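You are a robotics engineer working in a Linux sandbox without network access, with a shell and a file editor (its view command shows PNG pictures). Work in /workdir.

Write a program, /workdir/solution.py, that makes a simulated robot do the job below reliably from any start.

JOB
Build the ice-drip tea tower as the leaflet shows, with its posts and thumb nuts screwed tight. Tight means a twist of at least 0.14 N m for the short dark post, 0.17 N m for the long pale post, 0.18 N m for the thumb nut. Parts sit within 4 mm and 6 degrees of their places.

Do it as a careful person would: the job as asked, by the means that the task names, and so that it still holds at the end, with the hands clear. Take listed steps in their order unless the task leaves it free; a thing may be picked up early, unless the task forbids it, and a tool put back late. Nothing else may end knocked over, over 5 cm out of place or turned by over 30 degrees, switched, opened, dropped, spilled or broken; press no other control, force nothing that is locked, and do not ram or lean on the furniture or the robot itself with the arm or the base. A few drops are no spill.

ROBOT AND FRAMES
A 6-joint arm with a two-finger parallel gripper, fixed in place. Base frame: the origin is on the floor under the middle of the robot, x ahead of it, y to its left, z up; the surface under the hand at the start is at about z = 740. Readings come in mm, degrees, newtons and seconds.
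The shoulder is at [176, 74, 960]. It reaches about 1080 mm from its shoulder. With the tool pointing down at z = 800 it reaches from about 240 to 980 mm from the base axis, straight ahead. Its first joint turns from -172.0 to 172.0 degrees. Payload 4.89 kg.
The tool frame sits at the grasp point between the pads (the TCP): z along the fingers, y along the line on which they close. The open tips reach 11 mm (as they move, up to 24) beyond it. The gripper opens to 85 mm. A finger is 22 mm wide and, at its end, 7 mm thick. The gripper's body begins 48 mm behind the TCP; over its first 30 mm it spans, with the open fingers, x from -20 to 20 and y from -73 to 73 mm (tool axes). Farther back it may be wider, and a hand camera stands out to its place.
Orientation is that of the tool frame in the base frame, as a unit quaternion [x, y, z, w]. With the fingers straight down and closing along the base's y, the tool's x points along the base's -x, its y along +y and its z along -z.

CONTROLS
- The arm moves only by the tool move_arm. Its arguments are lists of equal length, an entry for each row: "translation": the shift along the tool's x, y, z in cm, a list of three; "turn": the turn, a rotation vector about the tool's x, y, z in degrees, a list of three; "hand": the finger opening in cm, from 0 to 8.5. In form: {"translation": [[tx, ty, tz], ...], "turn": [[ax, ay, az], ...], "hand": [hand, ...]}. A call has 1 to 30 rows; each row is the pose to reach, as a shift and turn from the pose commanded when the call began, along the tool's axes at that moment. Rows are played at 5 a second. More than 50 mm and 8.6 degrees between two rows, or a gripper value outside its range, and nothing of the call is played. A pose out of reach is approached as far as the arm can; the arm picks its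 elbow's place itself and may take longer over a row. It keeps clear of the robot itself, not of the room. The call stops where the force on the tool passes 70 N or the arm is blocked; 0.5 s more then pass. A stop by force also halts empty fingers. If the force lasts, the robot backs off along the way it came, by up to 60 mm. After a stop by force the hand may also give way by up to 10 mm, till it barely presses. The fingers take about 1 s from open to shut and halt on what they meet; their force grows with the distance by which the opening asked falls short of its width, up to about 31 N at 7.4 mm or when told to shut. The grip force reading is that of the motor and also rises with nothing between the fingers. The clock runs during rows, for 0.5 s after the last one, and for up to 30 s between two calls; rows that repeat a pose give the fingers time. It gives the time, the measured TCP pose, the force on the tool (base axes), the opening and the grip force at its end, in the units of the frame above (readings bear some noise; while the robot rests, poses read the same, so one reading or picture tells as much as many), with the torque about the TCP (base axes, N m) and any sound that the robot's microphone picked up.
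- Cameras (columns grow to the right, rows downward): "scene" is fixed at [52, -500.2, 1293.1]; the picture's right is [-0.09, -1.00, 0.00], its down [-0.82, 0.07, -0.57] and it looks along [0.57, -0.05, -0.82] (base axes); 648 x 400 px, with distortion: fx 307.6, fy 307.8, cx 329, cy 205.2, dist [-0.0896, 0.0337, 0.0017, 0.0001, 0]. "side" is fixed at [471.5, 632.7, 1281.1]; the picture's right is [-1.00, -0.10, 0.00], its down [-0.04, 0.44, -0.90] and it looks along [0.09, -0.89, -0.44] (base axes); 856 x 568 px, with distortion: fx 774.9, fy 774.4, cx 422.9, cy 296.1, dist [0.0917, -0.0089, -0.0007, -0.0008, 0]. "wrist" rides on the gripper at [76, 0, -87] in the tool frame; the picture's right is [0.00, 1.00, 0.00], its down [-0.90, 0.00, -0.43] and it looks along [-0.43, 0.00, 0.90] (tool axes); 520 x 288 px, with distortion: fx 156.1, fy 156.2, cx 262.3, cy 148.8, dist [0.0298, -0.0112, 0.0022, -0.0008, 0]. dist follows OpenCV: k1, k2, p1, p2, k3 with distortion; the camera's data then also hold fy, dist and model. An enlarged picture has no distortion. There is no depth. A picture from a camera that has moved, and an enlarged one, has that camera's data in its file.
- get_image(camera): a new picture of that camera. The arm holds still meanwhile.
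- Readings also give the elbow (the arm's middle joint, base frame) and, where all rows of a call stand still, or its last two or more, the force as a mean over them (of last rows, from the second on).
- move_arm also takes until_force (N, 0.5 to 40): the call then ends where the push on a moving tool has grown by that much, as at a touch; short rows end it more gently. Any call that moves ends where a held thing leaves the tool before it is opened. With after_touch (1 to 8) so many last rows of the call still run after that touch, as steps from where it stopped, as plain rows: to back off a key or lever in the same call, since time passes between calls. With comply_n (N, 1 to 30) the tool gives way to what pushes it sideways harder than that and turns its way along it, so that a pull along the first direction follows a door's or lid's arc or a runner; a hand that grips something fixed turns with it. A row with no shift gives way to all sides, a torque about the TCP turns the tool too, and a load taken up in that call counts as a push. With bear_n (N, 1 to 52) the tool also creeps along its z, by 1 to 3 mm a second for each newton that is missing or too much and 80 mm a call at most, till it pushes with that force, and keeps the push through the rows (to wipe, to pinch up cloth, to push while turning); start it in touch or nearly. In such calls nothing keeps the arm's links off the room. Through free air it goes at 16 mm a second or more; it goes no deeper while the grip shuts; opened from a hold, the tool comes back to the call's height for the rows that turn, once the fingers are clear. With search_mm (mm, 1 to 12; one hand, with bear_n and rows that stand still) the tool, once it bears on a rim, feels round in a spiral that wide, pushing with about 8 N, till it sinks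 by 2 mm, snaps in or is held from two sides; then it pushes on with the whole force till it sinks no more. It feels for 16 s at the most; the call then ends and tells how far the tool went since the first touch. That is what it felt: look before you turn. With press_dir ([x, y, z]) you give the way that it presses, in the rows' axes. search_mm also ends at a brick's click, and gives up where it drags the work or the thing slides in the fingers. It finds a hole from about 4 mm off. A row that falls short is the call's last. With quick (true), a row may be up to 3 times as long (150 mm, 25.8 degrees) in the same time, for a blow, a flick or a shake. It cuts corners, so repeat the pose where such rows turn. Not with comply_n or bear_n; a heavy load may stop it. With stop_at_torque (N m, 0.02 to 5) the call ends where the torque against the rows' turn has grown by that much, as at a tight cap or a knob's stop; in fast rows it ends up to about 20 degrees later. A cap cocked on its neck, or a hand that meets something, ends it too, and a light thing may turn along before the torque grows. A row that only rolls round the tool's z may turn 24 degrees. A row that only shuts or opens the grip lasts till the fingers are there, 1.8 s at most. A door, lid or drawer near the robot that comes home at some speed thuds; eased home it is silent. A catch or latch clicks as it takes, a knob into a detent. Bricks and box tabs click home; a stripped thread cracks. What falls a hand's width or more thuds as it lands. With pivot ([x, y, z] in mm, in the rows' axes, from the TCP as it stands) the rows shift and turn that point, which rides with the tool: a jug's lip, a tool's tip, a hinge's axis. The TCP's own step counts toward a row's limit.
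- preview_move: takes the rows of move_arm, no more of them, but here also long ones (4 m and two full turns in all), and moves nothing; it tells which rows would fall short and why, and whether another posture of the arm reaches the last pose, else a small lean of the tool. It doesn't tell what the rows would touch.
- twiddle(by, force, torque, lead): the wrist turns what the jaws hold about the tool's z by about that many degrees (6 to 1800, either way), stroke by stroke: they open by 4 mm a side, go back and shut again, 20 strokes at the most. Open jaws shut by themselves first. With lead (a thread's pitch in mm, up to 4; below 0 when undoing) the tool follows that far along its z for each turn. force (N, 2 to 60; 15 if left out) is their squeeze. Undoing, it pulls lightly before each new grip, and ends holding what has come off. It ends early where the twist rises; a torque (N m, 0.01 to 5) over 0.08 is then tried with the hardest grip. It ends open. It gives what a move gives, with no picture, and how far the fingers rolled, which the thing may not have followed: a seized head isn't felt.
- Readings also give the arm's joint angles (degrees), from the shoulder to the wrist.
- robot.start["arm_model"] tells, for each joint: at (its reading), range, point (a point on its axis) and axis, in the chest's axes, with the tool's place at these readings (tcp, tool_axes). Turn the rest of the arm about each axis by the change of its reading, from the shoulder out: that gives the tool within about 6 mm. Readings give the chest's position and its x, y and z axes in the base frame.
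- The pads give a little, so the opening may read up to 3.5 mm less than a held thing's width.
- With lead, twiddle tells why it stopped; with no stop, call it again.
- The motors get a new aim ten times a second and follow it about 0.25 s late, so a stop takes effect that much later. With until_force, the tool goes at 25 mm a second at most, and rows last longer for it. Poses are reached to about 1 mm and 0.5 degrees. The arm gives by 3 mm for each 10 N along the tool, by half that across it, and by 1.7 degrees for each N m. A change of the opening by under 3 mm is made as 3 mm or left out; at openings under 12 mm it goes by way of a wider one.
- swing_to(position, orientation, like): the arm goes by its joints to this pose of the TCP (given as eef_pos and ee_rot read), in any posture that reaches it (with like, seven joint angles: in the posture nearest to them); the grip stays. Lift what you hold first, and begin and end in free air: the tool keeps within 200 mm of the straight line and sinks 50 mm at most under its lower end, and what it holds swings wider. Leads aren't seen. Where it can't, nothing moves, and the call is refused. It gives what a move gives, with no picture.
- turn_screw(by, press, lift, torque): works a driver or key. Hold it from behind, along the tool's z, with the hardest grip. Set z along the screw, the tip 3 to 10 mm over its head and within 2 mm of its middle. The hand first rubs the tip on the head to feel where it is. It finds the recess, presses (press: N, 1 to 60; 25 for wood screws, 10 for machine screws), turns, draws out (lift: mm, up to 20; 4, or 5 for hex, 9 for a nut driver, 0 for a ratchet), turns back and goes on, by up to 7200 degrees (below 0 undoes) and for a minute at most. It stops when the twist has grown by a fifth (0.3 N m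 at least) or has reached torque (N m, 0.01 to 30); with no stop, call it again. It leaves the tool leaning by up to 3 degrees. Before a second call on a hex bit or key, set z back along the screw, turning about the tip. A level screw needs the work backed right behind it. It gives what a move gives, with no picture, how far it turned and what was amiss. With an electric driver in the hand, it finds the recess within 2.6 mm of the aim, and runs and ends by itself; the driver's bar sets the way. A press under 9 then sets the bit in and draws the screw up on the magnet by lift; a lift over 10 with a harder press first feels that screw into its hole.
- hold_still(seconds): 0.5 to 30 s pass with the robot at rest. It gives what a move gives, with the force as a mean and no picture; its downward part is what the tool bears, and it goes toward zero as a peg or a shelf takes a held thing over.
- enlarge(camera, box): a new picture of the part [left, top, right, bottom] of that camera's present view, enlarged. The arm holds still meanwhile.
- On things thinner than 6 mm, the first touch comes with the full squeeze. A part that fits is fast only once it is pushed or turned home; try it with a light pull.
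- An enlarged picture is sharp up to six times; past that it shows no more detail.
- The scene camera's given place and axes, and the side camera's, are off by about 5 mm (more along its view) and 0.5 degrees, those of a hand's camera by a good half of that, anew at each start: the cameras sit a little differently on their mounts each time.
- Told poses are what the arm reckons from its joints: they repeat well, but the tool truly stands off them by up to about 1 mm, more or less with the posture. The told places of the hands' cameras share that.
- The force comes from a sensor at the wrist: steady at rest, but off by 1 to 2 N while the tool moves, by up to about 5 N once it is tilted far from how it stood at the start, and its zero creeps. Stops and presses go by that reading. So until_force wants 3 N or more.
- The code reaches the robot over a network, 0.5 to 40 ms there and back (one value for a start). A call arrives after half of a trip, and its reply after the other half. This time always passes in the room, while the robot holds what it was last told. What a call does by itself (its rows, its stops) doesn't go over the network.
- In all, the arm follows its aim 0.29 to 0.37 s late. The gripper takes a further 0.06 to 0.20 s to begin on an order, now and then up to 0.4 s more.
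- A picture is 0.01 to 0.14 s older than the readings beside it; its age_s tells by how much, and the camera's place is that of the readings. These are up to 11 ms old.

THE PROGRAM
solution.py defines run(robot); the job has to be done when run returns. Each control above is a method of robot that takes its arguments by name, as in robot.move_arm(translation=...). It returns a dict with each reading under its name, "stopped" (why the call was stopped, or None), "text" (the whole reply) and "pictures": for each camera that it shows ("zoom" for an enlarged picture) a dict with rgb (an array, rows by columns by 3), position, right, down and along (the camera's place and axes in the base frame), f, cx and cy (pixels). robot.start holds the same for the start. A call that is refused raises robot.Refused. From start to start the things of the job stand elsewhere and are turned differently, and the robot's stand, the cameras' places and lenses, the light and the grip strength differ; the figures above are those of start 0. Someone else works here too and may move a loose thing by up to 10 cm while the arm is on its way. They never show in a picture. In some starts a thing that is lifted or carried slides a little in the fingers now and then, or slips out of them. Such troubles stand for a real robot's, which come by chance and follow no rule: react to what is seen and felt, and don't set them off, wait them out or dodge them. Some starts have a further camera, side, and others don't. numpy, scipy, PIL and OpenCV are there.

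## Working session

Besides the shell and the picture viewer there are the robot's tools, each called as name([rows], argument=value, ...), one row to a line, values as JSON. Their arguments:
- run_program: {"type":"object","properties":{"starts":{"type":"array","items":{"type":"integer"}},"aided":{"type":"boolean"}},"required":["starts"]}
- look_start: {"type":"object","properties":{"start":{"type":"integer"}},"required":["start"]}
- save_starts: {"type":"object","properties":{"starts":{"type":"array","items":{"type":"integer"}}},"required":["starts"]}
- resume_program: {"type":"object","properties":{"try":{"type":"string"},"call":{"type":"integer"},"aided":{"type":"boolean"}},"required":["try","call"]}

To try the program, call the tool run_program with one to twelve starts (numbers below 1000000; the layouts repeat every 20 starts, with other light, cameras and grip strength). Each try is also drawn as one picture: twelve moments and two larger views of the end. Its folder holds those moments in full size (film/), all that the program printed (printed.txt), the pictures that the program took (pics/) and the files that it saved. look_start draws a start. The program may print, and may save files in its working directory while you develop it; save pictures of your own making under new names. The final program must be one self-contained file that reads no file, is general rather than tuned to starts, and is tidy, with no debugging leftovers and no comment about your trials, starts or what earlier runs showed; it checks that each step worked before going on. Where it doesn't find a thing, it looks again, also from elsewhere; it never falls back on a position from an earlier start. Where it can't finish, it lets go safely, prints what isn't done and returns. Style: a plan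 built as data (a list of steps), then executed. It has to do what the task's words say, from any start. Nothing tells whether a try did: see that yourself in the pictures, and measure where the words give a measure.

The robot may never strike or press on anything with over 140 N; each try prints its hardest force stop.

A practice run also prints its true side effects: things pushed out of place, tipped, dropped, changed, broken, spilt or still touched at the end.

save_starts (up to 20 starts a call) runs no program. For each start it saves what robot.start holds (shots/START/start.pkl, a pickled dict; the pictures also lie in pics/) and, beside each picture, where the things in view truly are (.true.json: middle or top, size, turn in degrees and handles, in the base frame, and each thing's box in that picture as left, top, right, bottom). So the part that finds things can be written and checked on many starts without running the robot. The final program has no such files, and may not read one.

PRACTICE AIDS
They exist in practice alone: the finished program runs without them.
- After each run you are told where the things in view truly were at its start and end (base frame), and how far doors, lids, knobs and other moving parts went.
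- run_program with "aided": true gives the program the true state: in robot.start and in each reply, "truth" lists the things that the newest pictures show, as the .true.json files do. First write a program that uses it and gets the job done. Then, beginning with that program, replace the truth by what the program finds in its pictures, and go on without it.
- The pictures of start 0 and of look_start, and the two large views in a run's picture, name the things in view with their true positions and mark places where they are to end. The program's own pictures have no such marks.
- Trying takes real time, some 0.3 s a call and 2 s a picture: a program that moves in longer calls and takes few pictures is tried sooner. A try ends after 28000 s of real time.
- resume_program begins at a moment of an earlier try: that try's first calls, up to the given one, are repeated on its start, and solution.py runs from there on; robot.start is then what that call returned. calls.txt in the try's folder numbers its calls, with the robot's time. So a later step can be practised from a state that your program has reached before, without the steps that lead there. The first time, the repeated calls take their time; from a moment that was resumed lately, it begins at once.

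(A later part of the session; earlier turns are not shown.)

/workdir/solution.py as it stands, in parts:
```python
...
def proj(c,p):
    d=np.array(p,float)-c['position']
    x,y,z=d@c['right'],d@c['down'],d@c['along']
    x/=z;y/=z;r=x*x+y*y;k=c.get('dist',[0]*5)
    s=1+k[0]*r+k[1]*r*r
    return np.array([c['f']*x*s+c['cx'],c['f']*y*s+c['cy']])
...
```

run_program(starts=[0,17,15], aided=true)

```text
start 0: the program ran to its end; ended at 1 s after 32 calls; force stops 0; side effects: none; picture: runs/003_start0/film.png
truly, at the start (base frame, mm): tower base middle [480.0, -374.0, 757.0], turned 63.0 degrees; glass beaker middle [231.0, -487.0, 773.0], turned -45.0 degrees; tower shelf middle [694.0, -218.0, 757.0], turned -148.0 degrees; seat ring middle [484.0, -181.0, 749.0], turned -31.0 degrees; tower shelf middle [742.0, -295.0, 757.0], turned -148.0 degrees; seat ring middle [166.0, -682.0, 749.0], turned -154.0 degrees; leaf funnel middle [259.0, -655.0, 776.0], turned -16.0 degrees; leaf basket middle [647.0, -560.0, 758.0], turned -21.0 degrees; drip plate middle [124.0, -512.0, 748.0], turned 129.0 degrees; ice funnel middle [593.0, -725.0, 786.0], turned -69.0 degrees; funnel lid middle [317.0, -547.0, 748.0], turned -14.0 degrees; valve needle middle [323.0, -710.0, 796.0], turned -135.0 degrees; short dark post middle [852.0, -34.0, 752.0], turned -13.0 degrees; long pale post middle [564.0, -100.0, 797.0], turned -108.0 degrees; thumb nut middle [605.0, -177.0, 748.0], turned 138.0 degrees; short dark post middle [701.0, 18.0, 752.0], turned -177.0 degrees
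truly, at the end (base frame, mm): tower base middle [480.0, -374.0, 757.0], turned 63.0 degrees; glass beaker middle [231.0, -487.0, 773.0], turned -45.0 degrees; tower shelf middle [694.0, -218.0, 757.0], turned -148.0 degrees; seat ring middle [484.0, -181.0, 749.0], turned -31.0 degrees; tower shelf middle [742.0, -295.0, 757.0], turned -148.0 degrees; seat ring middle [166.0, -682.0, 749.0], turned -154.0 degrees; leaf funnel middle [259.0, -655.0, 776.0], turned -16.0 degrees; leaf basket middle [647.0, -560.0, 758.0], turned -21.0 degrees; drip plate middle [124.0, -512.0, 748.0], turned 129.0 degrees; ice funnel middle [593.0, -725.0, 786.0], turned -69.0 degrees; funnel lid middle [317.0, -547.0, 748.0], turned -14.0 degrees; valve needle middle [323.0, -710.0, 796.0], turned -135.0 degrees; short dark post middle [852.0, -34.0, 752.0], turned -13.0 degrees; long pale post middle [564.0, -100.0, 797.0], turned -108.0 degrees; thumb nut middle [605.0, -177.0, 748.0], turned 138.0 degrees; short dark post middle [701.0, 18.0, 752.0], turned -177.0 degrees
<class 'list'> [{'name': 'tower base', 'centre': [480.0, -374.0, 757.0], 'size': [204.0, 116.0, 34.0], 'yaw': 63.0, 'tilt': 0, 'foot_top_z': [740.0, 774.0]}, {'name': 'glass beaker', 'centre': [231.0, -487.0, 773.0], 'size': [56.0, 56.0, 66.0], 'yaw': -45.0, 'tilt': 0, 'foot_top_z': [740.0, 806.0]}, {'name': 'tower shelf', 'centre': [694.0, -218.0, 757.0], 'size': [192.0, 54.0, 10.0], 'yaw': -148.0, 'tilt': 0, 'foot_top_z': [752.0, 762.0]}, {'name': 'seat ring', 'centre': [484.0, -181.0, 749.0], 'size': [42.0, 42.0, 18.0], 'yaw': -31.0, 'tilt': 0, 'foot_top_z': [740.0, 758.0]}, {'name': 'tower shelf', 'centre': [742.0, -295.0, 757.0], 'size': [192.0, 54.0, 10.0], 'yaw': -148.0, 'tilt': 0, 'foot_top_z': [752.0, 762.0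]}, {'name': 'seat ring', 'centre': [166.0, -682.0, 749.0], 'size': [42.0, 42.0, 18.0], 'yaw': -154.0, 'tilt': 0, 'foot_top_z': [740.0, 758.0]}, {'name': 'leaf funnel', 'centre': [259.0, -655.0, 776.0], 'size': [48.0, 48.0, 72.0], 'yaw': -16.0, 'tilt': 0, 'foot_top_z': [740.0, 812.0]}, {'name': 'leaf basket', 'centre': [647.0, -560.0, 758.0], 'size': [49.0, 49.0, 36.0], 'yaw': -21.0, 'tilt': 0, 'foot_top_z': [740.0, 776.0]}, {'name': 'drip plate', 'centre': [124.0, -512.0, 748.0], 'size': [44.0, 44.0, 16.0], 'yaw': 129.0, 'tilt': 0, 'foot_top_z': [740.0, 756.0]}, {'name': 'ice funnel', 'centre': [593.0, -725.0, 786.0], 'size': [56.0, 56.0, 92.0], 'yaw': -69.0, 'tilt': 0, 'foot_top_z': [740.0, 832.0]}, {'name': 'funnel lid', 'centre': [317.0, -547.0, 748.0], 'size': [56.0, 56.0, 17.0], 'yaw': -14.0, 'tilt': 0, 'foot_top_z': [740.0, 757.0]}, {'name': 'valve needle', 'centre': [323.0, -710.0, 796.0], 'size': [20.0, 20.0, 102.0], 'yaw': -135.0, 'tilt': 2, 'foot_top_z': [745.0, 847.0]}, {'name': 'short dark post', 'centre': [852.0, -34.0, 752.0], 'size': [25.0, 29.0, 98.0], 'yaw': -13.0, 'tilt': 90, 'foot_top_z': [740.0, 765.0]}, {'name': 'long pale post', 'centre': [564.0, -100.0, 797.0], 'size': [25.0, 29.0, 114.0], 'yaw': -108.0, 'tilt': 0, 'foot_top_z': [740.0, 854.0]}, {'name': 'thumb nut', 'centre': [605.0, -177.0, 748.0], 'size': [29.0, 29.0, 17.0], 'yaw': 138.0, 'tilt': 0, 'foot_top_z': [740.0, 757.0]}, {'name': 'short dark post', 'centre': [701.0, 18.0, 752.0], 'size': [25.0, 29.0, 98.0], 'yaw': -177.0, 'tilt': 90, 'foot_top_z': [740.0, 765.0]}]

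start 17: the program ran to its end; ended at 1 s after 32 calls; force stops 0; side effects: none; picture: runs/003_start17/film.png
truly, at the start (base frame, mm): tower base middle [609.0, -383.0, 757.0], turned -132.0 degrees; glass beaker middle [696.0, -531.0, 773.0], turned -179.0 degrees; tower shelf middle [767.0, -218.0, 757.0], turned -124.0 degrees; seat ring middle [367.0, -378.0, 749.0], turned 95.0 degrees; tower shelf middle [842.0, -268.0, 757.0], turned -124.0 degrees; seat ring middle [231.0, -493.0, 749.0], turned -167.0 degrees; leaf funnel middle [567.0, -687.0, 764.0], turned -133.0 degrees; leaf basket middle [644.0, -621.0, 758.0], turned 117.0 degrees; drip plate middle [308.0, -613.0, 748.0], turned -5.0 degrees; ice funnel middle [348.0, -473.0, 786.0], turned 127.0 degrees; funnel lid middle [458.0, -806.0, 748.0], turned -70.0 degrees; valve needle middle [393.0, -710.0, 796.0], turned -135.0 degrees; short dark post middle [632.0, -118.0, 752.0], turned -164.0 degrees; long pale post middle [571.0, -163.0, 797.0], turned -138.0 degrees; thumb nut middle [534.0, -241.0, 748.0], turned 167.0 degrees; short dark post middle [972.0, -122.0, 752.0], turned 131.0 degrees
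truly, at the end (base frame, mm): tower base middle [609.0, -383.0, 757.0], turned -132.0 degrees; glass beaker middle [696.0, -531.0, 773.0], turned -179.0 degrees; tower shelf middle [767.0, -218.0, 757.0], turned -124.0 degrees; seat ring middle [367.0, -378.0, 749.0], turned 95.0 degrees; tower shelf middle [842.0, -268.0, 757.0], turned -124.0 degrees; seat ring middle [231.0, -493.0, 749.0], turned -167.0 degrees; leaf funnel middle [567.0, -687.0, 764.0], turned -133.0 degrees; leaf basket middle [644.0, -621.0, 758.0], turned 117.0 degrees; drip plate middle [308.0, -613.0, 748.0], turned -5.0 degrees; ice funnel middle [348.0, -473.0, 786.0], turned 127.0 degrees; funnel lid middle [458.0, -806.0, 748.0], turned -70.0 degrees; valve needle middle [393.0, -710.0, 796.0], turned -135.0 degrees; short dark post middle [632.0, -118.0, 752.0], turned -164.0 degrees; long pale post middle [571.0, -163.0, 797.0], turned -138.0 degrees; thumb nut middle [534.0, -241.0, 748.0], turned 167.0 degrees; short dark post middle [972.0, -122.0, 752.0], turned 131.0 degrees
<class 'list'> [{'name': 'tower base', 'centre': [609.0, -383.0, 757.0], 'size': [204.0, 116.0, 34.0], 'yaw': -132.0, 'tilt': 0, 'foot_top_z': [740.0, 774.0]}, {'name': 'glass beaker', 'centre': [696.0, -531.0, 773.0], 'size': [56.0, 56.0, 66.0], 'yaw': -179.0, 'tilt': 0, 'foot_top_z': [740.0, 806.0]}, {'name': 'tower shelf', 'centre': [767.0, -218.0, 757.0], 'size': [192.0, 54.0, 10.0], 'yaw': -124.0, 'tilt': 0, 'foot_top_z': [752.0, 762.0]}, {'name': 'seat ring', 'centre': [367.0, -378.0, 749.0], 'size': [42.0, 42.0, 18.0], 'yaw': 95.0, 'tilt': 0, 'foot_top_z': [740.0, 758.0]}, {'name': 'tower shelf', 'centre': [842.0, -268.0, 757.0], 'size': [192.0, 54.0, 10.0], 'yaw': -124.0, 'tilt': 0, 'foot_top_z': [752.0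, 762.0]}, {'name': 'seat ring', 'centre': [231.0, -493.0, 749.0], 'size': [42.0, 42.0, 18.0], 'yaw': -167.0, 'tilt': 0, 'foot_top_z': [740.0, 758.0]}, {'name': 'leaf funnel', 'centre': [567.0, -687.0, 764.0], 'size': [48.0, 48.0, 72.0], 'yaw': -133.0, 'tilt': 90, 'foot_top_z': [732.0, 796.0]}, {'name': 'leaf basket', 'centre': [644.0, -621.0, 758.0], 'size': [49.0, 49.0, 36.0], 'yaw': 117.0, 'tilt': 0, 'foot_top_z': [740.0, 776.0]}, {'name': 'drip plate', 'centre': [308.0, -613.0, 748.0], 'size': [44.0, 44.0, 16.0], 'yaw': -5.0, 'tilt': 0, 'foot_top_z': [740.0, 756.0]}, {'name': 'ice funnel', 'centre': [348.0, -473.0, 786.0], 'size': [56.0, 56.0, 92.0], 'yaw': 127.0, 'tilt': 0, 'foot_top_z': [740.0, 832.0]}, {'name': 'funnel lid', 'centre': [458.0, -806.0, 748.0], 'size': [56.0, 56.0, 17.0], 'yaw': -70.0, 'tilt': 0, 'foot_top_z': [740.0, 757.0]}, {'name': 'valve needle', 'centre': [393.0, -710.0, 796.0], 'size': [20.0, 20.0, 102.0], 'yaw': -135.0, 'tilt': 2, 'foot_top_z': [745.0, 847.0]}, {'name': 'short dark post', 'centre': [632.0, -118.0, 752.0], 'size': [25.0, 29.0, 98.0], 'yaw': -164.0, 'tilt': 90, 'foot_top_z': [740.0, 765.0]}, {'name': 'long pale post', 'centre': [571.0, -163.0, 797.0], 'size': [25.0, 29.0, 114.0], 'yaw': -138.0, 'tilt': 0, 'foot_top_z': [740.0, 854.0]}, {'name': 'thumb nut', 'centre': [534.0, -241.0, 748.0], 'size': [29.0, 29.0, 17.0], 'yaw': 167.0, 'tilt': 0, 'foot_top_z': [740.0, 757.0]}, {'name': 'short dark post', 'centre': [972.0, -122.0, 752.0], 'size': [25.0, 29.0, 98.0], 'yaw': 131.0, 'tilt': 90, 'foot_top_z': [740.0, 765.0]}]

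start 15: the program ran to its end; ended at 1 s after 32 calls; force stops 0; side effects: none; picture: runs/003_start15/film.png
truly, at the start (base frame, mm): tower base middle [580.0, -394.0, 757.0], turned -137.0 degrees; glass beaker middle [487.0, -332.0, 773.0], turned -143.0 degrees; tower shelf middle [801.0, -226.0, 757.0], turned -141.0 degrees; seat ring middle [525.0, -252.0, 749.0], turned 170.0 degrees; tower shelf middle [858.0, -296.0, 757.0], turned -141.0 degrees; seat ring middle [328.0, -594.0, 749.0], turned -6.0 degrees; leaf funnel middle [548.0, -630.0, 764.0], turned 120.0 degrees; leaf basket middle [354.0, -778.0, 758.0], turned -114.0 degrees; drip plate middle [463.0, -811.0, 748.0], turned -171.0 degrees; ice funnel middle [626.0, -722.0, 786.0], turned -137.0 degrees; funnel lid middle [321.0, -402.0, 748.0], turned 84.0 degrees; valve needle middle [395.0, -710.0, 796.0], turned -132.0 degrees; short dark post middle [629.0, -76.0, 752.0], turned 52.0 degrees; long pale post middle [698.0, -210.0, 797.0], turned -116.0 degrees; thumb nut middle [652.0, -492.0, 748.0], turned 115.0 degrees; short dark post middle [979.0, -78.0, 752.0], turned -46.0 degrees
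truly, at the end (base frame, mm): tower base middle [580.0, -394.0, 757.0], turned -137.0 degrees; glass beaker middle [487.0, -332.0, 773.0], turned -143.0 degrees; tower shelf middle [801.0, -226.0, 757.0], turned -141.0 degrees; seat ring middle [525.0, -252.0, 749.0], turned 170.0 degrees; tower shelf middle [858.0, -296.0, 757.0], turned -141.0 degrees; seat ring middle [328.0, -594.0, 749.0], turned -6.0 degrees; leaf funnel middle [548.0, -630.0, 764.0], turned 120.0 degrees; leaf basket middle [354.0, -778.0, 758.0], turned -114.0 degrees; drip plate middle [463.0, -811.0, 748.0], turned -171.0 degrees; ice funnel middle [626.0, -722.0, 786.0], turned -137.0 degrees; funnel lid middle [321.0, -402.0, 748.0], turned 84.0 degrees; valve needle middle [395.0, -710.0, 796.0], turned -132.0 degrees; short dark post middle [629.0, -76.0, 752.0], turned 52.0 degrees; long pale post middle [698.0, -210.0, 797.0], turned -116.0 degrees; thumb nut middle [652.0, -492.0, 748.0], turned 115.0 degrees; short dark post middle [979.0, -78.0, 752.0], turned -46.0 degrees
<class 'list'> [{'name': 'tower base', 'centre': [580.0, -394.0, 757.0], 'size': [204.0, 116.0, 34.0], 'yaw': -137.0, 'tilt': 0, 'foot_top_z': [740.0, 774.0]}, {'name': 'glass beaker', 'centre': [487.0, -332.0, 773.0], 'size': [56.0, 56.0, 66.0], 'yaw': -143.0, 'tilt': 0, 'foot_top_z': [740.0, 806.0]}, {'name': 'tower shelf', 'centre': [801.0, -226.0, 757.0], 'size': [192.0, 54.0, 10.0], 'yaw': -141.0, 'tilt': 0, 'foot_top_z': [752.0, 762.0]}, {'name': 'seat ring', 'centre': [525.0, -252.0, 749.0], 'size': [42.0, 42.0, 18.0], 'yaw': 170.0, 'tilt': 0, 'foot_top_z': [740.0, 758.0]}, {'name': 'tower shelf', 'centre': [858.0, -296.0, 757.0], 'size': [192.0, 54.0, 10.0], 'yaw': -141.0, 'tilt': 0, 'foot_top_z': [752.0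, 762.0]}, {'name': 'seat ring', 'centre': [328.0, -594.0, 749.0], 'size': [42.0, 42.0, 18.0], 'yaw': -6.0, 'tilt': 0, 'foot_top_z': [740.0, 758.0]}, {'name': 'leaf funnel', 'centre': [548.0, -630.0, 764.0], 'size': [48.0, 48.0, 72.0], 'yaw': 120.0, 'tilt': 57, 'foot_top_z': [717.0, 812.0]}, {'name': 'leaf basket', 'centre': [354.0, -778.0, 758.0], 'size': [49.0, 49.0, 36.0], 'yaw': -114.0, 'tilt': 0, 'foot_top_z': [740.0, 776.0]}, {'name': 'drip plate', 'centre': [463.0, -811.0, 748.0], 'size': [44.0, 44.0, 16.0], 'yaw': -171.0, 'tilt': 0, 'foot_top_z': [740.0, 756.0]}, {'name': 'ice funnel', 'centre': [626.0, -722.0, 786.0], 'size': [56.0, 56.0, 92.0], 'yaw': -137.0, 'tilt': 0, 'foot_top_z': [740.0, 832.0]}, {'name': 'funnel lid', 'centre': [321.0, -402.0, 748.0], 'size': [56.0, 56.0, 17.0], 'yaw': 84.0, 'tilt': 0, 'foot_top_z': [740.0, 757.0]}, {'name': 'valve needle', 'centre': [395.0, -710.0, 796.0], 'size': [20.0, 20.0, 102.0], 'yaw': -132.0, 'tilt': 2, 'foot_top_z': [745.0, 847.0]}, {'name': 'short dark post', 'centre': [629.0, -76.0, 752.0], 'size': [25.0, 29.0, 98.0], 'yaw': 52.0, 'tilt': 90, 'foot_top_z': [740.0, 765.0]}, {'name': 'long pale post', 'centre': [698.0, -210.0, 797.0], 'size': [25.0, 29.0, 114.0], 'yaw': -116.0, 'tilt': 0, 'foot_top_z': [740.0, 854.0]}, {'name': 'thumb nut', 'centre': [652.0, -492.0, 748.0], 'size': [29.0, 29.0, 17.0], 'yaw': 115.0, 'tilt': 0, 'foot_top_z': [740.0, 757.0]}, {'name': 'short dark post', 'centre': [979.0, -78.0, 752.0], 'size': [25.0, 29.0, 98.0], 'yaw': -46.0, 'tilt': 90, 'foot_top_z': [740.0, 765.0]}]
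```

```bash
cd /workdir && cat > mont.py <<'E'
import cv2,numpy as np
def mont(ims,fn,cols=4,w=420,labels=None,rgb=True):
    out=[]
    h=int(w*ims[0].shape[0]/ims[0].shape[1])
    for k,im in enumerate(ims):
        im=cv2.resize(im,(w,h),interpolation=cv2.INTER_AREA)
        if im.ndim==2: im=cv2.cvtColor(im,cv2.COLOR_GRAY2BGR)
        elif rgb: im=np.ascontiguousarray(im[:,:,::-1])
        if labels: cv2.putText(im,str(labels[k]),(3,14),0,0.45,(0,255,255),1,cv2.LINE_AA)
        out.append(im)
    while len(out)%cols: out.append(out[0]*0)
    cv2.imwrite(fn,np.vstack([np.hstack(out[i:i+cols]) for i in range(0,len(out),cols)]))
E
python3 -c "
import pickle
from mont import mont
z=pickle.load(open('runs/003_start0/zooms.pkl','rb'))
z=[a for a in z if a[0]=='side']
mont([a[2]['rgb'] for a in z],'v/a.png',labels=[a[1]['name'] for a in z])
"
```

```text
(no output)
```

View /workdir/v/a.png

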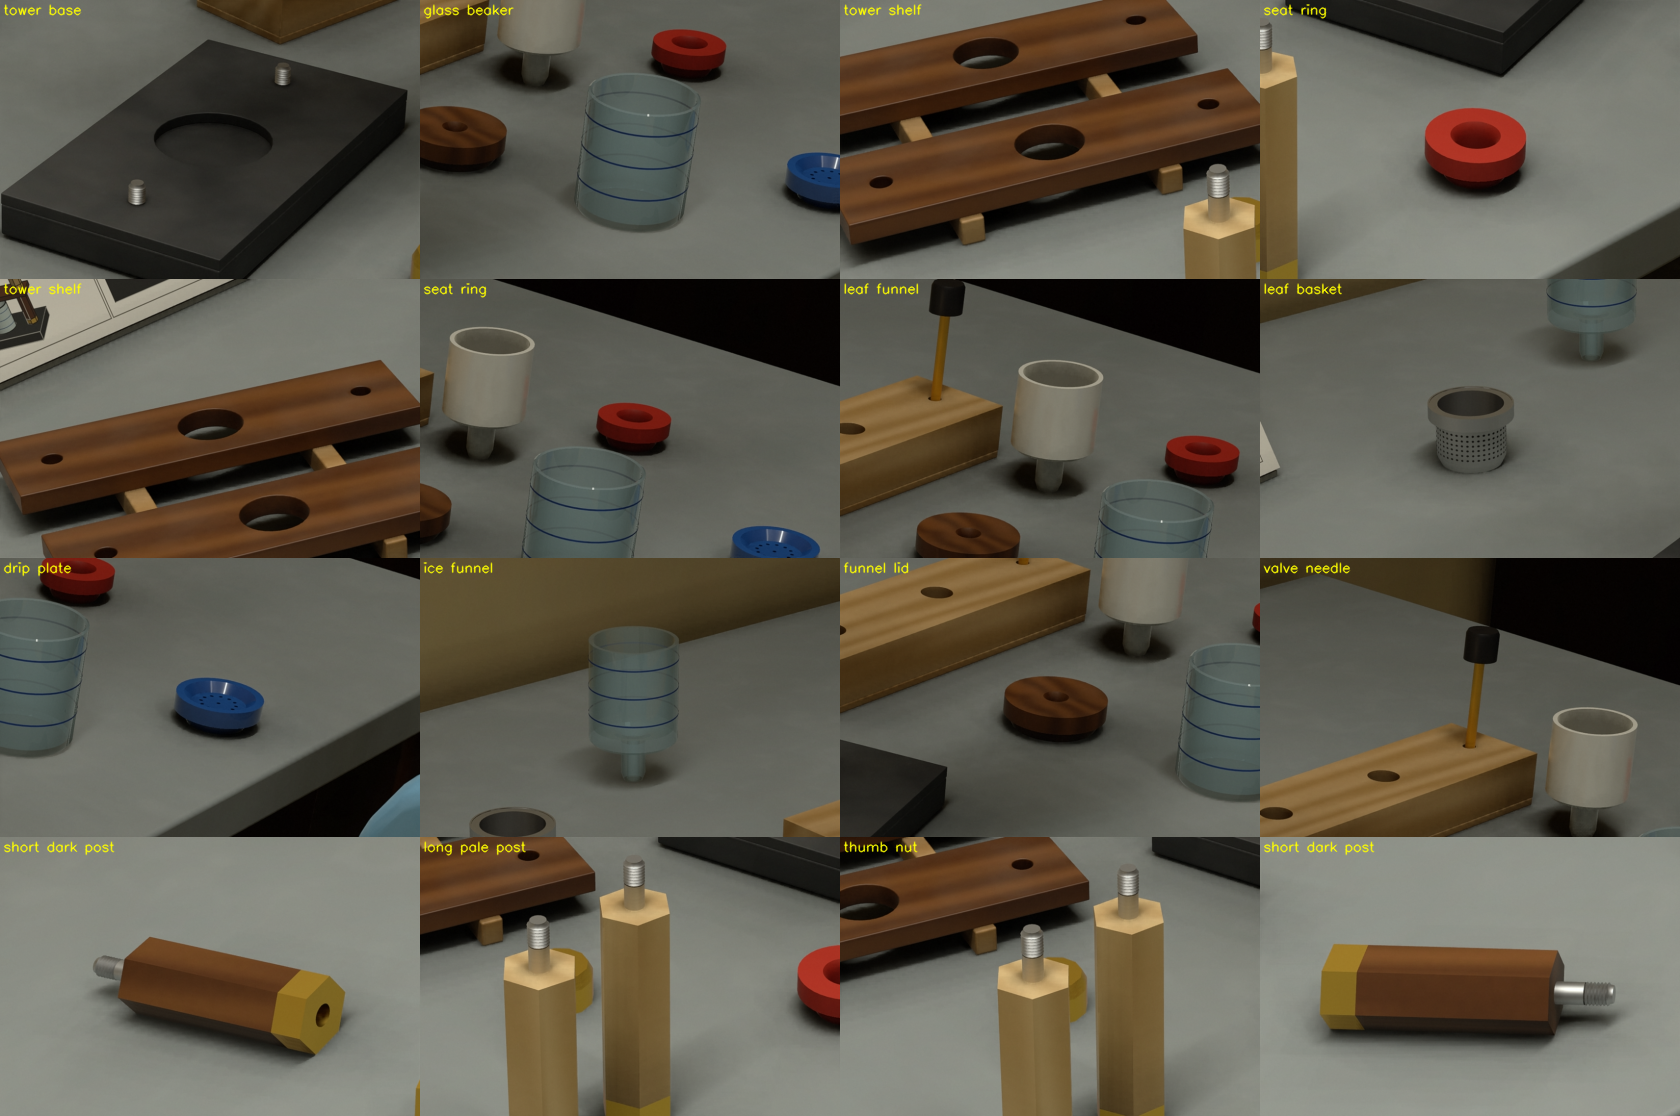

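```bash
cd /workdir && cat > meas.py <<'E'
import cv2,numpy as np,pickle
def projz(c,P):
    d=P-c['position']
    z=d@c['along']
    return np.stack([c['f']*(d@c['right'])/z+c['cx'],c['f']*(d@c['down'])/z+c['cy']],-1)
def warp(c,o,a,b,ra,rb,s=6,grid=10,gain=1.6):
    A=np.arange(ra[0],ra[1],1/s);B=np.arange(rb[1],rb[0],-1/s)
    P=np.array(o)+A[None,:,None]*np.array(a)+B[:,None,None]*np.array(b)
    uv=projz(c,P).astype(np.float32)
    im=cv2.remap(c['rgb'],uv[...,0],uv[...,1],cv2.INTER_CUBIC)
    im=(255*np.clip(im/255*gain,0,1)**0.8).astype(np.uint8)
    ov=im.copy()
    for x in range(int(np.ceil(ra[0]/grid))*grid,int(ra[1]),grid):
        u=int((x-ra[0])*s);cv2.line(ov,(u,0),(u,im.shape[0]),(255,255,0),1);cv2.putText(im,str(x),(u+2,im.shape[0]-4),0,0.4,(255,255,0),1)
    for y in range(int(np.ceil(rb[0]/grid))*grid,int(rb[1]),grid):
        v=int((rb[1]-y)*s);cv2.line(ov,(0,v),(im.shape[1],v),(255,255,0),1);cv2.putText(im,str(y),(2,v-2),0,0.4,(255,255,0),1)
    return cv2.addWeighted(im,0.7,ov,0.3,0)
def side(c,t,**k):
    o=np.array([*t['centre'][:2],740.]);d=o-c['position'];d[2]=0;d/=np.linalg.norm(d)
    return warp(c,o,[d[1],-d[0],0],[0,0,1],**k)
E
python3 -c "
from meas import *
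z=pickle.load(open('runs/003_start15/zooms.pkl','rb'))
z=[a for a in z if a[0]=='side']
print([(i,a[1]['name']) for i,a in enumerate(z)], z[0][2]['along'])
r1=np.hstack([side(z[i][2],z[i][1],ra=(-35,35),rb=(-15,120)) for i in (1,9,11,13)])
r2=np.hstack([side(z[i][2],z[i][1],ra=(-28,28),rb=(-12,48)) for i in (3,7,8,10,14)])
cv2.imwrite('v/a.png',np.vstack([r1,r2])[:,:,::-1])
"
```

```text
[(0, 'tower base'), (1, 'glass beaker'), (2, 'tower shelf'), (3, 'seat ring'), (4, 'tower shelf'), (5, 'seat ring'), (6, 'leaf funnel'), (7, 'leaf basket'), (8, 'drip plate'), (9, 'ice funnel'), (10, 'funnel lid'), (11, 'valve needle'), (12, 'short dark post'), (13, 'long pale post'), (14, 'thumb nut'), (15, 'short dark post')] [-0.1388 -0.9604 -0.2415]
```

View /workdir/v/a.png

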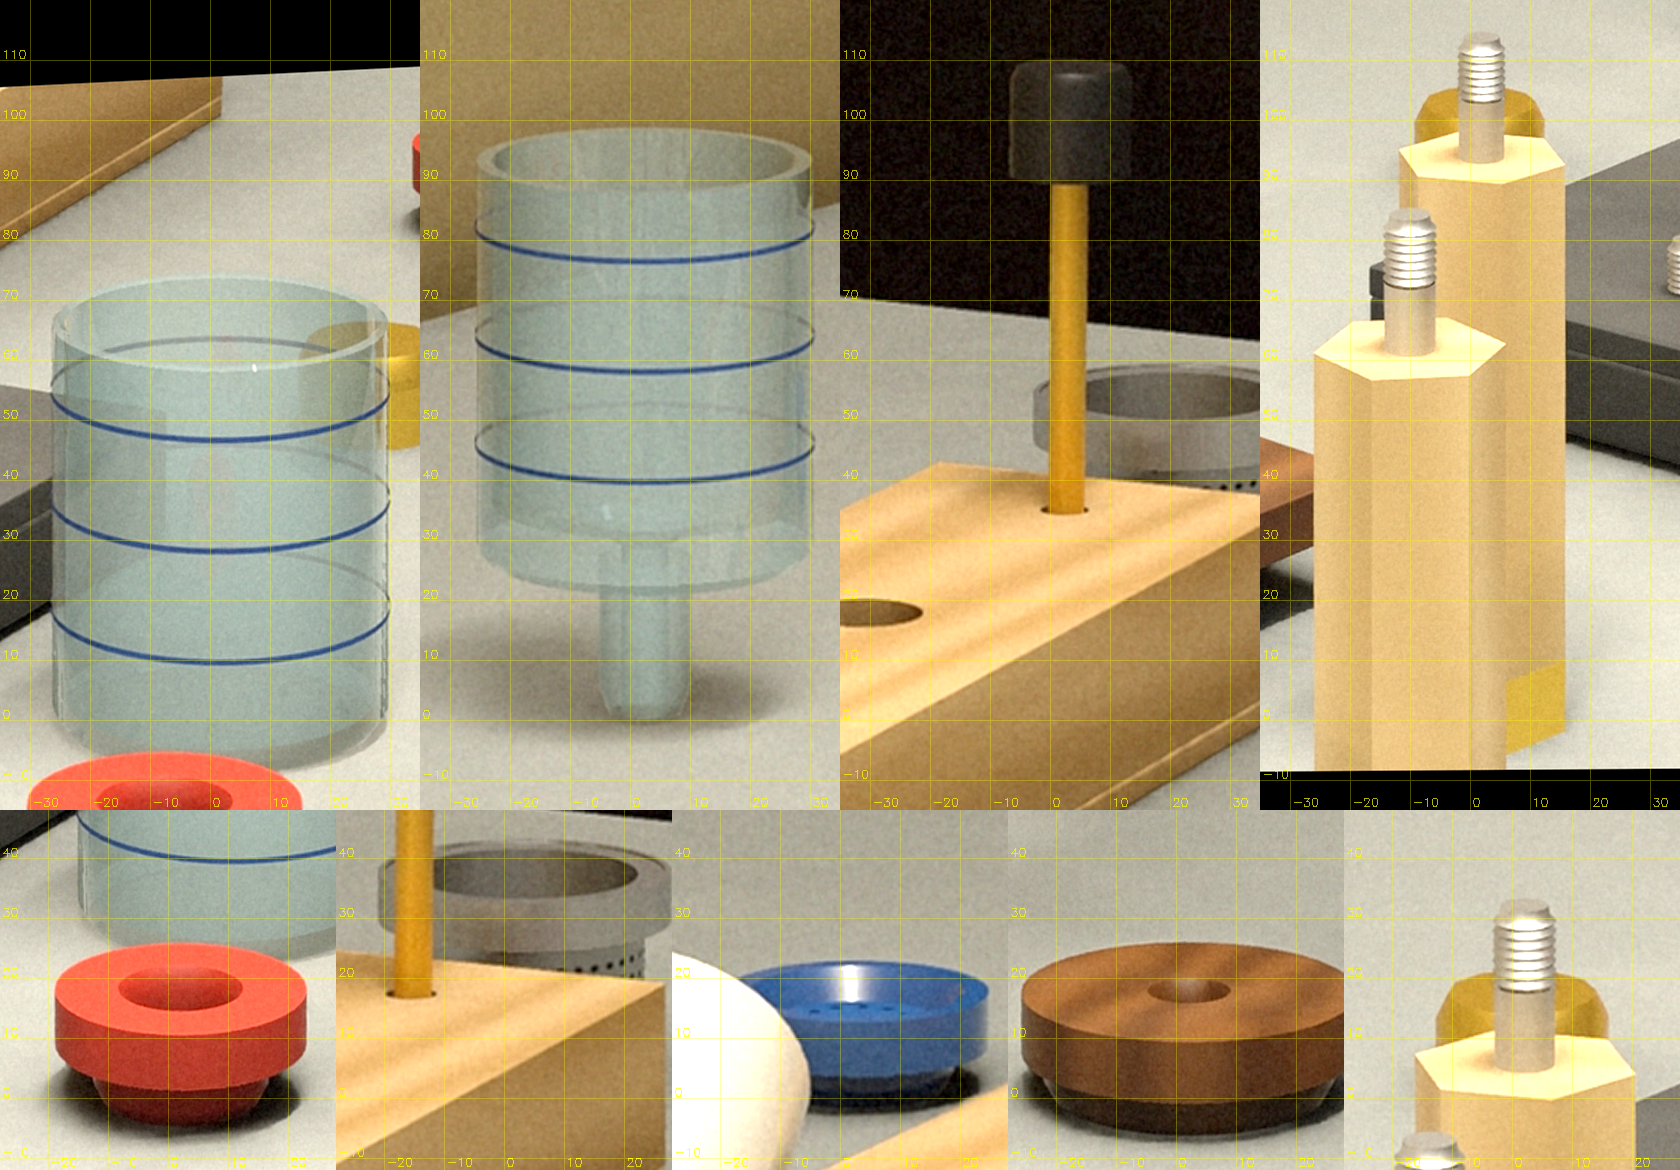

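```bash
cd /workdir && cat > solution.py <<'E'
import numpy as np, pickle, time
from scipy.spatial.transform import Rotation as Rot
def proj(c,p):
    d=np.array(p,float)-c['position']
    x,y,z=d@c['right'],d@c['down'],d@c['along']
    x/=z;y/=z;r=x*x+y*y;k=c.get('dist',[0]*5)
    s=1+k[0]*r+k[1]*r*r
    return np.array([c['f']*x*s+c['cx'],c['f']*y*s+c['cy']])
def down(yaw): return Rot.from_euler('z',yaw,degrees=True)*Rot.from_quat([0,1,0,0])
def run(robot):
    log=open('log.txt','w')
    S={'p':np.array(robot.start['eef_pos']),'R':Rot.from_quat(robot.start['ee_rot'])}
    def go(p,R,hand=8.5,step=40):
        d=S['R'].inv().apply(np.array(p)-S['p']);w=(S['R'].inv()*R).as_rotvec(degrees=True)
        n=int(max(1,np.ceil(np.linalg.norm(d)/step),np.ceil(np.linalg.norm(w)/8)))
        t=time.time()
        r=robot.move_arm(translation=[(d*(i+1)/n/10).tolist() for i in range(n)],turn=[(w*(i+1)/n).tolist() for i in range(n)],hand=[hand]*n)
        S['p']=np.array(p,float);S['R']=R
        print('GO',p,R.as_quat().round(4),n,time.time()-t,list(r['pictures']),r['text'],file=log)
        return r
    out=[]
    def shot(cam,p,w):
        c=robot.start['pictures'][cam];H,W=c['rgb'].shape[:2];h=w*H/W
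        u,v=proj(c,p)
        l=int(np.clip(u-w/2,0,W-w));tp=int(np.clip(v-h/2,0,H-h))
        t=time.time()
        r=robot.enlarge(camera=cam,box=[l,tp,l+w,int(tp+h)])
        print('ZOOM',time.time()-t,r['text'],list(r),file=log)
        out.append((S['p'],S['R'].as_matrix(),r['pictures']['zoom']))
    P=[480,-250,930]
    go(P,down(0))
    r=robot.hold_still(seconds=1);print(r,file=log)
    shot('side',np.array(P)+[0,0,120],420)
    go(P,down(90));shot('side',np.array(P)+[0,0,120],420)
    go(P,down(90),2.5);r=go(P,down(90),2.5);shot('side',np.array(P)+[0,0,120],420)
    go(P,down(90),5.6);r=go(P,down(90),5.6);shot('side',np.array(P)+[0,0,120],420)
    r=robot.get_image(camera='wrist')
    for box in ([0,0,520,288],[130,72,390,216],[219,150,305,198],[175,140,349,236],[200,100,300,200],[-20,-20,100,100]):
        try:
            r=robot.enlarge(camera='wrist',box=box);z=r['pictures']['zoom']
            print(box,{k:(v.shape if k=='rgb' else v) for k,v in z.items()},file=log)
        except Exception as e: print(box,repr(e),file=log)
    r=robot.preview_move(translation=[[-30,0,0],[-80,0,0]],turn=[[0,0,0],[0,0,170]],hand=[8,8]);print(r,file=log)
    r=robot.swing_to(position=[400,-400,1000],orientation=down(0).as_quat().tolist());print(r,file=log)
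    pickle.dump(out,open('zooms.pkl','wb'))
E
```

```text
(no output)
```

run_program(starts=[0])

```text
start 0: the program ran to its end; ended at 13 s after 20 calls; force stops 0; side effects: none; picture: runs/004_start0/film.png
truly, at the start (base frame, mm): tower base middle [480.0, -374.0, 757.0], turned 63.0 degrees; glass beaker middle [231.0, -487.0, 773.0], turned -45.0 degrees; tower shelf middle [694.0, -218.0, 757.0], turned -148.0 degrees; seat ring middle [484.0, -181.0, 749.0], turned -31.0 degrees; tower shelf middle [742.0, -295.0, 757.0], turned -148.0 degrees; seat ring middle [166.0, -682.0, 749.0], turned -154.0 degrees; leaf funnel middle [259.0, -655.0, 776.0], turned -16.0 degrees; leaf basket middle [647.0, -560.0, 758.0], turned -21.0 degrees; drip plate middle [124.0, -512.0, 748.0], turned 129.0 degrees; ice funnel middle [593.0, -725.0, 786.0], turned -69.0 degrees; funnel lid middle [317.0, -547.0, 748.0], turned -14.0 degrees; valve needle middle [323.0, -710.0, 796.0], turned -135.0 degrees; short dark post middle [852.0, -34.0, 752.0], turned -13.0 degrees; long pale post middle [564.0, -100.0, 797.0], turned -108.0 degrees; thumb nut middle [605.0, -177.0, 748.0], turned 138.0 degrees; short dark post middle [701.0, 18.0, 752.0], turned -177.0 degrees
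truly, at the end (base frame, mm): tower base middle [480.0, -374.0, 757.0], turned 63.0 degrees; glass beaker middle [231.0, -487.0, 773.0], turned -45.0 degrees; tower shelf middle [694.0, -218.0, 757.0], turned -148.0 degrees; seat ring middle [484.0, -181.0, 749.0], turned -31.0 degrees; tower shelf middle [742.0, -295.0, 757.0], turned -148.0 degrees; seat ring middle [166.0, -682.0, 749.0], turned -154.0 degrees; leaf funnel middle [259.0, -655.0, 776.0], turned -16.0 degrees; leaf basket middle [647.0, -560.0, 758.0], turned -21.0 degrees; drip plate middle [124.0, -512.0, 748.0], turned 129.0 degrees; ice funnel middle [593.0, -725.0, 786.0], turned -69.0 degrees; funnel lid middle [317.0, -547.0, 748.0], turned -14.0 degrees; valve needle middle [323.0, -710.0, 796.0], turned -135.0 degrees; short dark post middle [852.0, -34.0, 752.0], turned -13.0 degrees; long pale post middle [564.0, -100.0, 797.0], turned -108.0 degrees; thumb nut middle [605.0, -177.0, 748.0], turned 138.0 degrees; short dark post middle [701.0, 18.0, 752.0], turned -177.0 degrees
```

```bash
cd /workdir; d=$(ls -d runs/* | tail -1); cat $d/log.txt | cut -c1-900; ls $d/pics
```

```text
GO [480, -250, 930] [0. 1. 0. 0.] 4 1.1081187725067139 [] t: 1.4
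eef_pos: [479.7, -249.7, 930.0]
ee_rot: [0.0, 1.0, -0.001, -0.001]
force: [-0.3, -0.3, -0.1]
wrist_torque: [0.07, -0.07, 0.02]
opening: 85.3
gripper_force: 0.0
joint angles: [-46.6, 5.3, 0.0, 117.3, 122.7, 90.1, -46.6]
elbow: [92.2, -24.0, 1383.0]
joints allow a turn about the tool's z of: [220.0, -120.0]
chest position: [-0.1, -0.0, 960.0]
chest axes: [[1.0, 0.0001, 0.0], [-0.0001, 1.0, 0.0], [0.0, 0.0, 1.0]]
{'stopped': None, 'text': 't: 3.0\neef_pos: [479.5, -250.1, 930.1]\nee_rot: [0.0, 1.0, 0.0, 0.0]\nforce: [-0.1, -0.5, -0.1]\nmean force: [-0.21, -0.44, 0.11]\nwrist_torque: [0.09, -0.04, 0.03]\nopening: 85.3\ngripper_force: 0.0\njoint angles: [-46.7, 5.3, 0.0, 117.2, 122.6, 90.0, -46.7]\nelbow: [92.2, -24.0, 1383.0]\nchest position: [-0.1, -0.0, 960.0]\nchest axes: [[1.0, 0.0, 0.0], [0.0, 1.0, 0.0], [0.0, 0.0, 1.0]]', 't': 3.0, 'eef_pos': [479.5, -250.1, 930.1], 'ee_rot': [0.0, 1.0, 0.0, 0.0], 'force': [-0.1, -0.5, -0.1], 'mean force': [-0.21, -0.44, 0.11], 'wrist_torque': [0.09, -0.04, 0.03], 'opening': 85.3, 'gripper_force': 0.0, 'joint angles': [-46.7, 5.3, 0.0, 117.2, 122.6, 90.0, -46.7], 'elbow': [92.2, -24.0, 1383.0], 'chest position': [-0.1, -0.0, 960.0], 'chest axes': [[1.0, 0.0, 0.0], [0.0, 1.0, 0.0], [0.0, 0.0, 1.0]], 'pictures': {}}
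ZOOM 1.6132266521453857 2.05 times; it has an f, cx and cy of its own ['stopped', 'text', '2.05 times; it has an f, cx and cy of its own', 'pictures']
GO [480, -250, 930] [-0.7071  0.7071  0.      0.    ] 12 2.1305885314941406 [] t: 6.0
eef_pos: [480.5, -250.2, 930.0]
ee_rot: [0.707, -0.707, -0.001, 0.001]
force: [-0.2, -0.3, 0.2]
wrist_torque: [0.05, -0.02, 0.0]
opening: 85.3
gripper_force: 0.0
joint angles: [-46.6, 5.5, 0.0, 117.0, 122.4, 90.1, -136.6]
elbow: [93.0, -25.0, 1383.0]
joints allow a turn about the tool's z of: [310.0, -30.0]
chest position: [-0.1, -0.0, 960.0]
chest axes: [[1.0, 0.0, 0.0], [0.0, 1.0, 0.0], [0.0, 0.0, 1.0]]
ZOOM 1.9909641742706299 2.05 times; it has an f, cx and cy of its own ['stopped', 'text', '2.05 times; it has an f, cx and cy of its own', 'pictures']
GO [480, -250, 930] [-0.7071  0.7071  0.      0.    ] 1 1.1691808700561523 [] t: 7.7
eef_pos: [480.5, -250.2, 930.0]
ee_rot: [0.708, -0.706, -0.002, 0.001]
force: [0.0, -0.4, 0.2]
mean force: [-0.16, -0.27, 0.18]
wrist_torque: [0.07, 0.0, 0.0]
opening: 24.8
gripper_force: 0.0
joint angles: [-46.6, 5.5, 0.0, 117.0, 122.4, 90.1, -136.7]
elbow: [93.0, -25.0, 1383.0]
joints allow a turn about the tool's z of: [310.0, -30.0]
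chest position: [-0.1, -0.0, 960.0]
chest axes: [[1.0, 0.0, 0.0], [0.0, 1.0, 0.0], [0.0, 0.0, 1.0]]
GO [480, -250, 930] [-0.7071  0.7071  0.      0.    ] 1 0.6259453296661377 [] t: 8.5
eef_pos: [480.5, -250.2, 930.0]
ee_rot: [0.708, -0.706, -0.002, 0.001]
force: [0.0, -0.3, 0.3]
mean force: [-0.13, -0.22, 0.18]
wrist_torque: [0.05, -0.01, 0.0]
opening: 24.8
gripper_force: 0.0
joint angles: [-46.6, 5.5, 0.0, 117.0, 122.4, 90.1, -136.7]
elbow: [93.0, -25.0, 1383.0]
joints allow a turn about the tool's z of: [310.0, -30.0]
chest position: [-0.1, -0.0, 960.0]
chest axes: [[1.0, 0.0, 0.0], [0.0, 1.0, 0.0], [0.0, 0.0, 1.0]]
ZOOM 1.4163167476654053 2.05 times; it has an f, cx and cy of its own ['stopped', 'text', '2.05 times; it has an f, cx and cy of its own', 'pictures']
GO [480, -250, 930] [-0.7071  0.7071  0.      0.    ] 1 0.9788148403167725 [] t: 10.0
eef_pos: [480.5, -250.2, 930.0]
ee_rot: [0.708, -0.706, -0.002, 0.001]
force: [-0.1, -0.3, 0.2]
mean force: [-0.14, -0.25, 0.18]
wrist_torque: [0.06, -0.02, -0.01]
opening: 56.1
gripper_force: 0.0
joint angles: [-46.6, 5.5, 0.0, 117.0, 122.4, 90.1, -136.7]
elbow: [93.0, -25.0, 1383.0]
joints allow a turn about the tool's z of: [310.0, -30.0]
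chest position: [-0.1, -0.0, 960.0]
chest axes: [[1.0, 0.0, 0.0], [0.0, 1.0, 0.0], [0.0, 0.0, 1.0]]
GO [480, -250, 930] [-0.7071  0.7071  0.      0.    ] 1 0.7014102935791016 [] t: 10.8
eef_pos: [480.5, -250.2, 930.0]
ee_rot: [0.708, -0.706, -0.002, 0.001]
force: [-0.2, -0.2, 0.4]
mean force: [-0.15, -0.22, 0.18]
wrist_torque: [0.03, -0.04, 0.0]
opening: 56.1
gripper_force: 0.1
joint angles: [-46.6, 5.5, 0.0, 117.0, 122.4, 90.1, -136.7]
elbow: [93.0, -25.0, 1383.0]
joints allow a turn about the tool's z of: [310.0, -30.0]
chest position: [-0.1, -0.0, 960.0]
chest axes: [[1.0, 0.0, 0.0], [0.0, 1.0, 0.0], [0.0, 0.0, 1.0]]
ZOOM 1.5304944515228271 2.05 times; it has an f, cx and cy of its own ['stopped', 'text', '2.05 times; it has an f, cx and cy of its own', 'pictures']
[0, 0, 520, 288] {'position': array([ 479.8, -327. , 1016. ]), 'right': array([-1.    ,  0.    ,  0.0022]), 'down': array([9.000e-04, 9.021e-01, 4.315e-01]), 'along': array([-0.0019,  0.4315, -0.9021]), 'f': 138.8, 'cx': 262.3, 'cy': 153.8, 'age_s': 0.026, 'rgb': (289, 520, 3)}
[130, 72, 390, 216] {'position': array([ 479.8, -327. , 1016. ]), 'right': array([-1.    ,  0.    ,  0.0022]), 'down': array([9.000e-04, 9.021e-01, 4.315e-01]), 'along': array([-0.0019,  0.4315, -0.9021]), 'f': 315.0, 'cx': 263.9, 'cy': 154.4, 'age_s': 0.036, 'rgb': (289, 520, 3)}
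[219, 150, 305, 198] {'position': array([ 479.8, -327. , 1016. ]), 'right': array([-1.    ,  0.    ,  0.0022]), 'down': array([9.000e-04, 9.021e-01, 4.315e-01]), 'along': array([-0.0019,  0.4315, -0.9021]), 'f': 943.9, 'cx': 261.3, 'cy': -7.1, 'age_s': 0.032, 'rgb': (289, 520, 3)}
[175, 140, 349, 236] {'position': array([ 479.8, -327. , 1016. ]), 'right': array([-1.    ,  0.    ,  0.0022]), 'down': array([9.000e-04, 9.021e-01, 4.315e-01]), 'along': array([-0.0019,  0.4315, -0.9021]), 'f': 470.2, 'cx': 260.5, 'cy': 28.0, 'age_s': 0.029, 'rgb': (289, 520, 3)}
[200, 100, 300, 200] {'position': array([ 479.8, -327. , 1016. ]), 'right': array([-1.    ,  0.    ,  0.0022]), 'down': array([9.000e-04, 9.021e-01, 4.315e-01]), 'along': array([-0.0019,  0.4315, -0.9021]), 'f': 452.8, 'cx': 295.2, 'cy': 141.3, 'age_s': 0.049, 'rgb': (289, 520, 3)}
[-20, -20, 100, 100] Refused('-20 is not a number from 0 to 520')
{'stopped': None, 'text': 'every row is in reach', 'every row is in reach': '', 'pictures': {}}
{'stopped': None, 'text': 't: 13.2\neef_pos: [399.9, -399.8, 1000.4]\nee_rot: [0.0, 1.0, 0.002, -0.001]\nforce: [0.2, 0.4, -0.1]\nwrist_torque: [-0.07, 0.02, 0.0]\nopening: 56.1\ngripper_force: 0.1\njoint angles: [-64.4, 5.7, 0.0, 105.3, 110.7, 90.0, -64.4]\nelbow: [85.1, -34.9, 1383.0]\nchest position: [-0.1, -0.0, 960.0]\nchest axes: [[1.0, -0.0001, 0.0], [0.0001, 1.0, 0.0], [0.0, 0.0, 1.0]]', 't': 13.2, 'eef_pos': [399.9, -399.8, 1000.4], 'ee_rot': [0.0, 1.0, 0.002, -0.001], 'force': [0.2, 0.4, -0.1], 'wrist_torque': [-0.07, 0.02, 0.0], 'opening': 56.1, 'gripper_force': 0.1, 'joint angles': [-64.4, 5.7, 0.0, 105.3, 110.7, 90.0, -64.4], 'elbow': [85.1, -34.9, 1383.0], 'chest position': [-0.1, -0.0, 960.0], 'chest axes': [[1.0, -0.0001, 0.0], [0.0001, 1.0, 0.0], [0.0, 0.0, 1.0]],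 'pictures': {}}
000_scene.json
000_scene.png
000_side.json
000_side.png
000_wrist.json
000_wrist.png
003_zoom.json
003_zoom.png
006_zoom.json
006_zoom.png
009_zoom.json
009_zoom.png
012_zoom.json
012_zoom.png
013_wrist.json
013_wrist.png
014_zoom.json
014_zoom.png
015_zoom.json
015_zoom.png
016_zoom.json
016_zoom.png
017_zoom.json
017_zoom.png
018_zoom.json
018_zoom.png
```

```bash
cd /workdir && python3 -c "
from meas import *
z=pickle.load(open('runs/004_start0/zooms.pkl','rb'))
ims=[warp(c,p,[-1,0,0],[0,0,1],ra=(-100,130) if k==0 else (-90,90),rb=(-40,330),s=2.2,grid=20,gain=3) for k,(p,R,c) in enumerate(z)]
cv2.imwrite('v/a.png',np.hstack(ims)[:,:,::-1])
ims=[cv2.imread(f'runs/004_start0/pics/{n}.png') for n in ('013_wrist','015_zoom','016_zoom','017_zoom')]
ims=[i[:288] for i in ims]
cv2.imwrite('v/b.png',np.vstack([np.hstack(ims[:2]),np.hstack(ims[2:])]))
"
```

```text
(no output)
```

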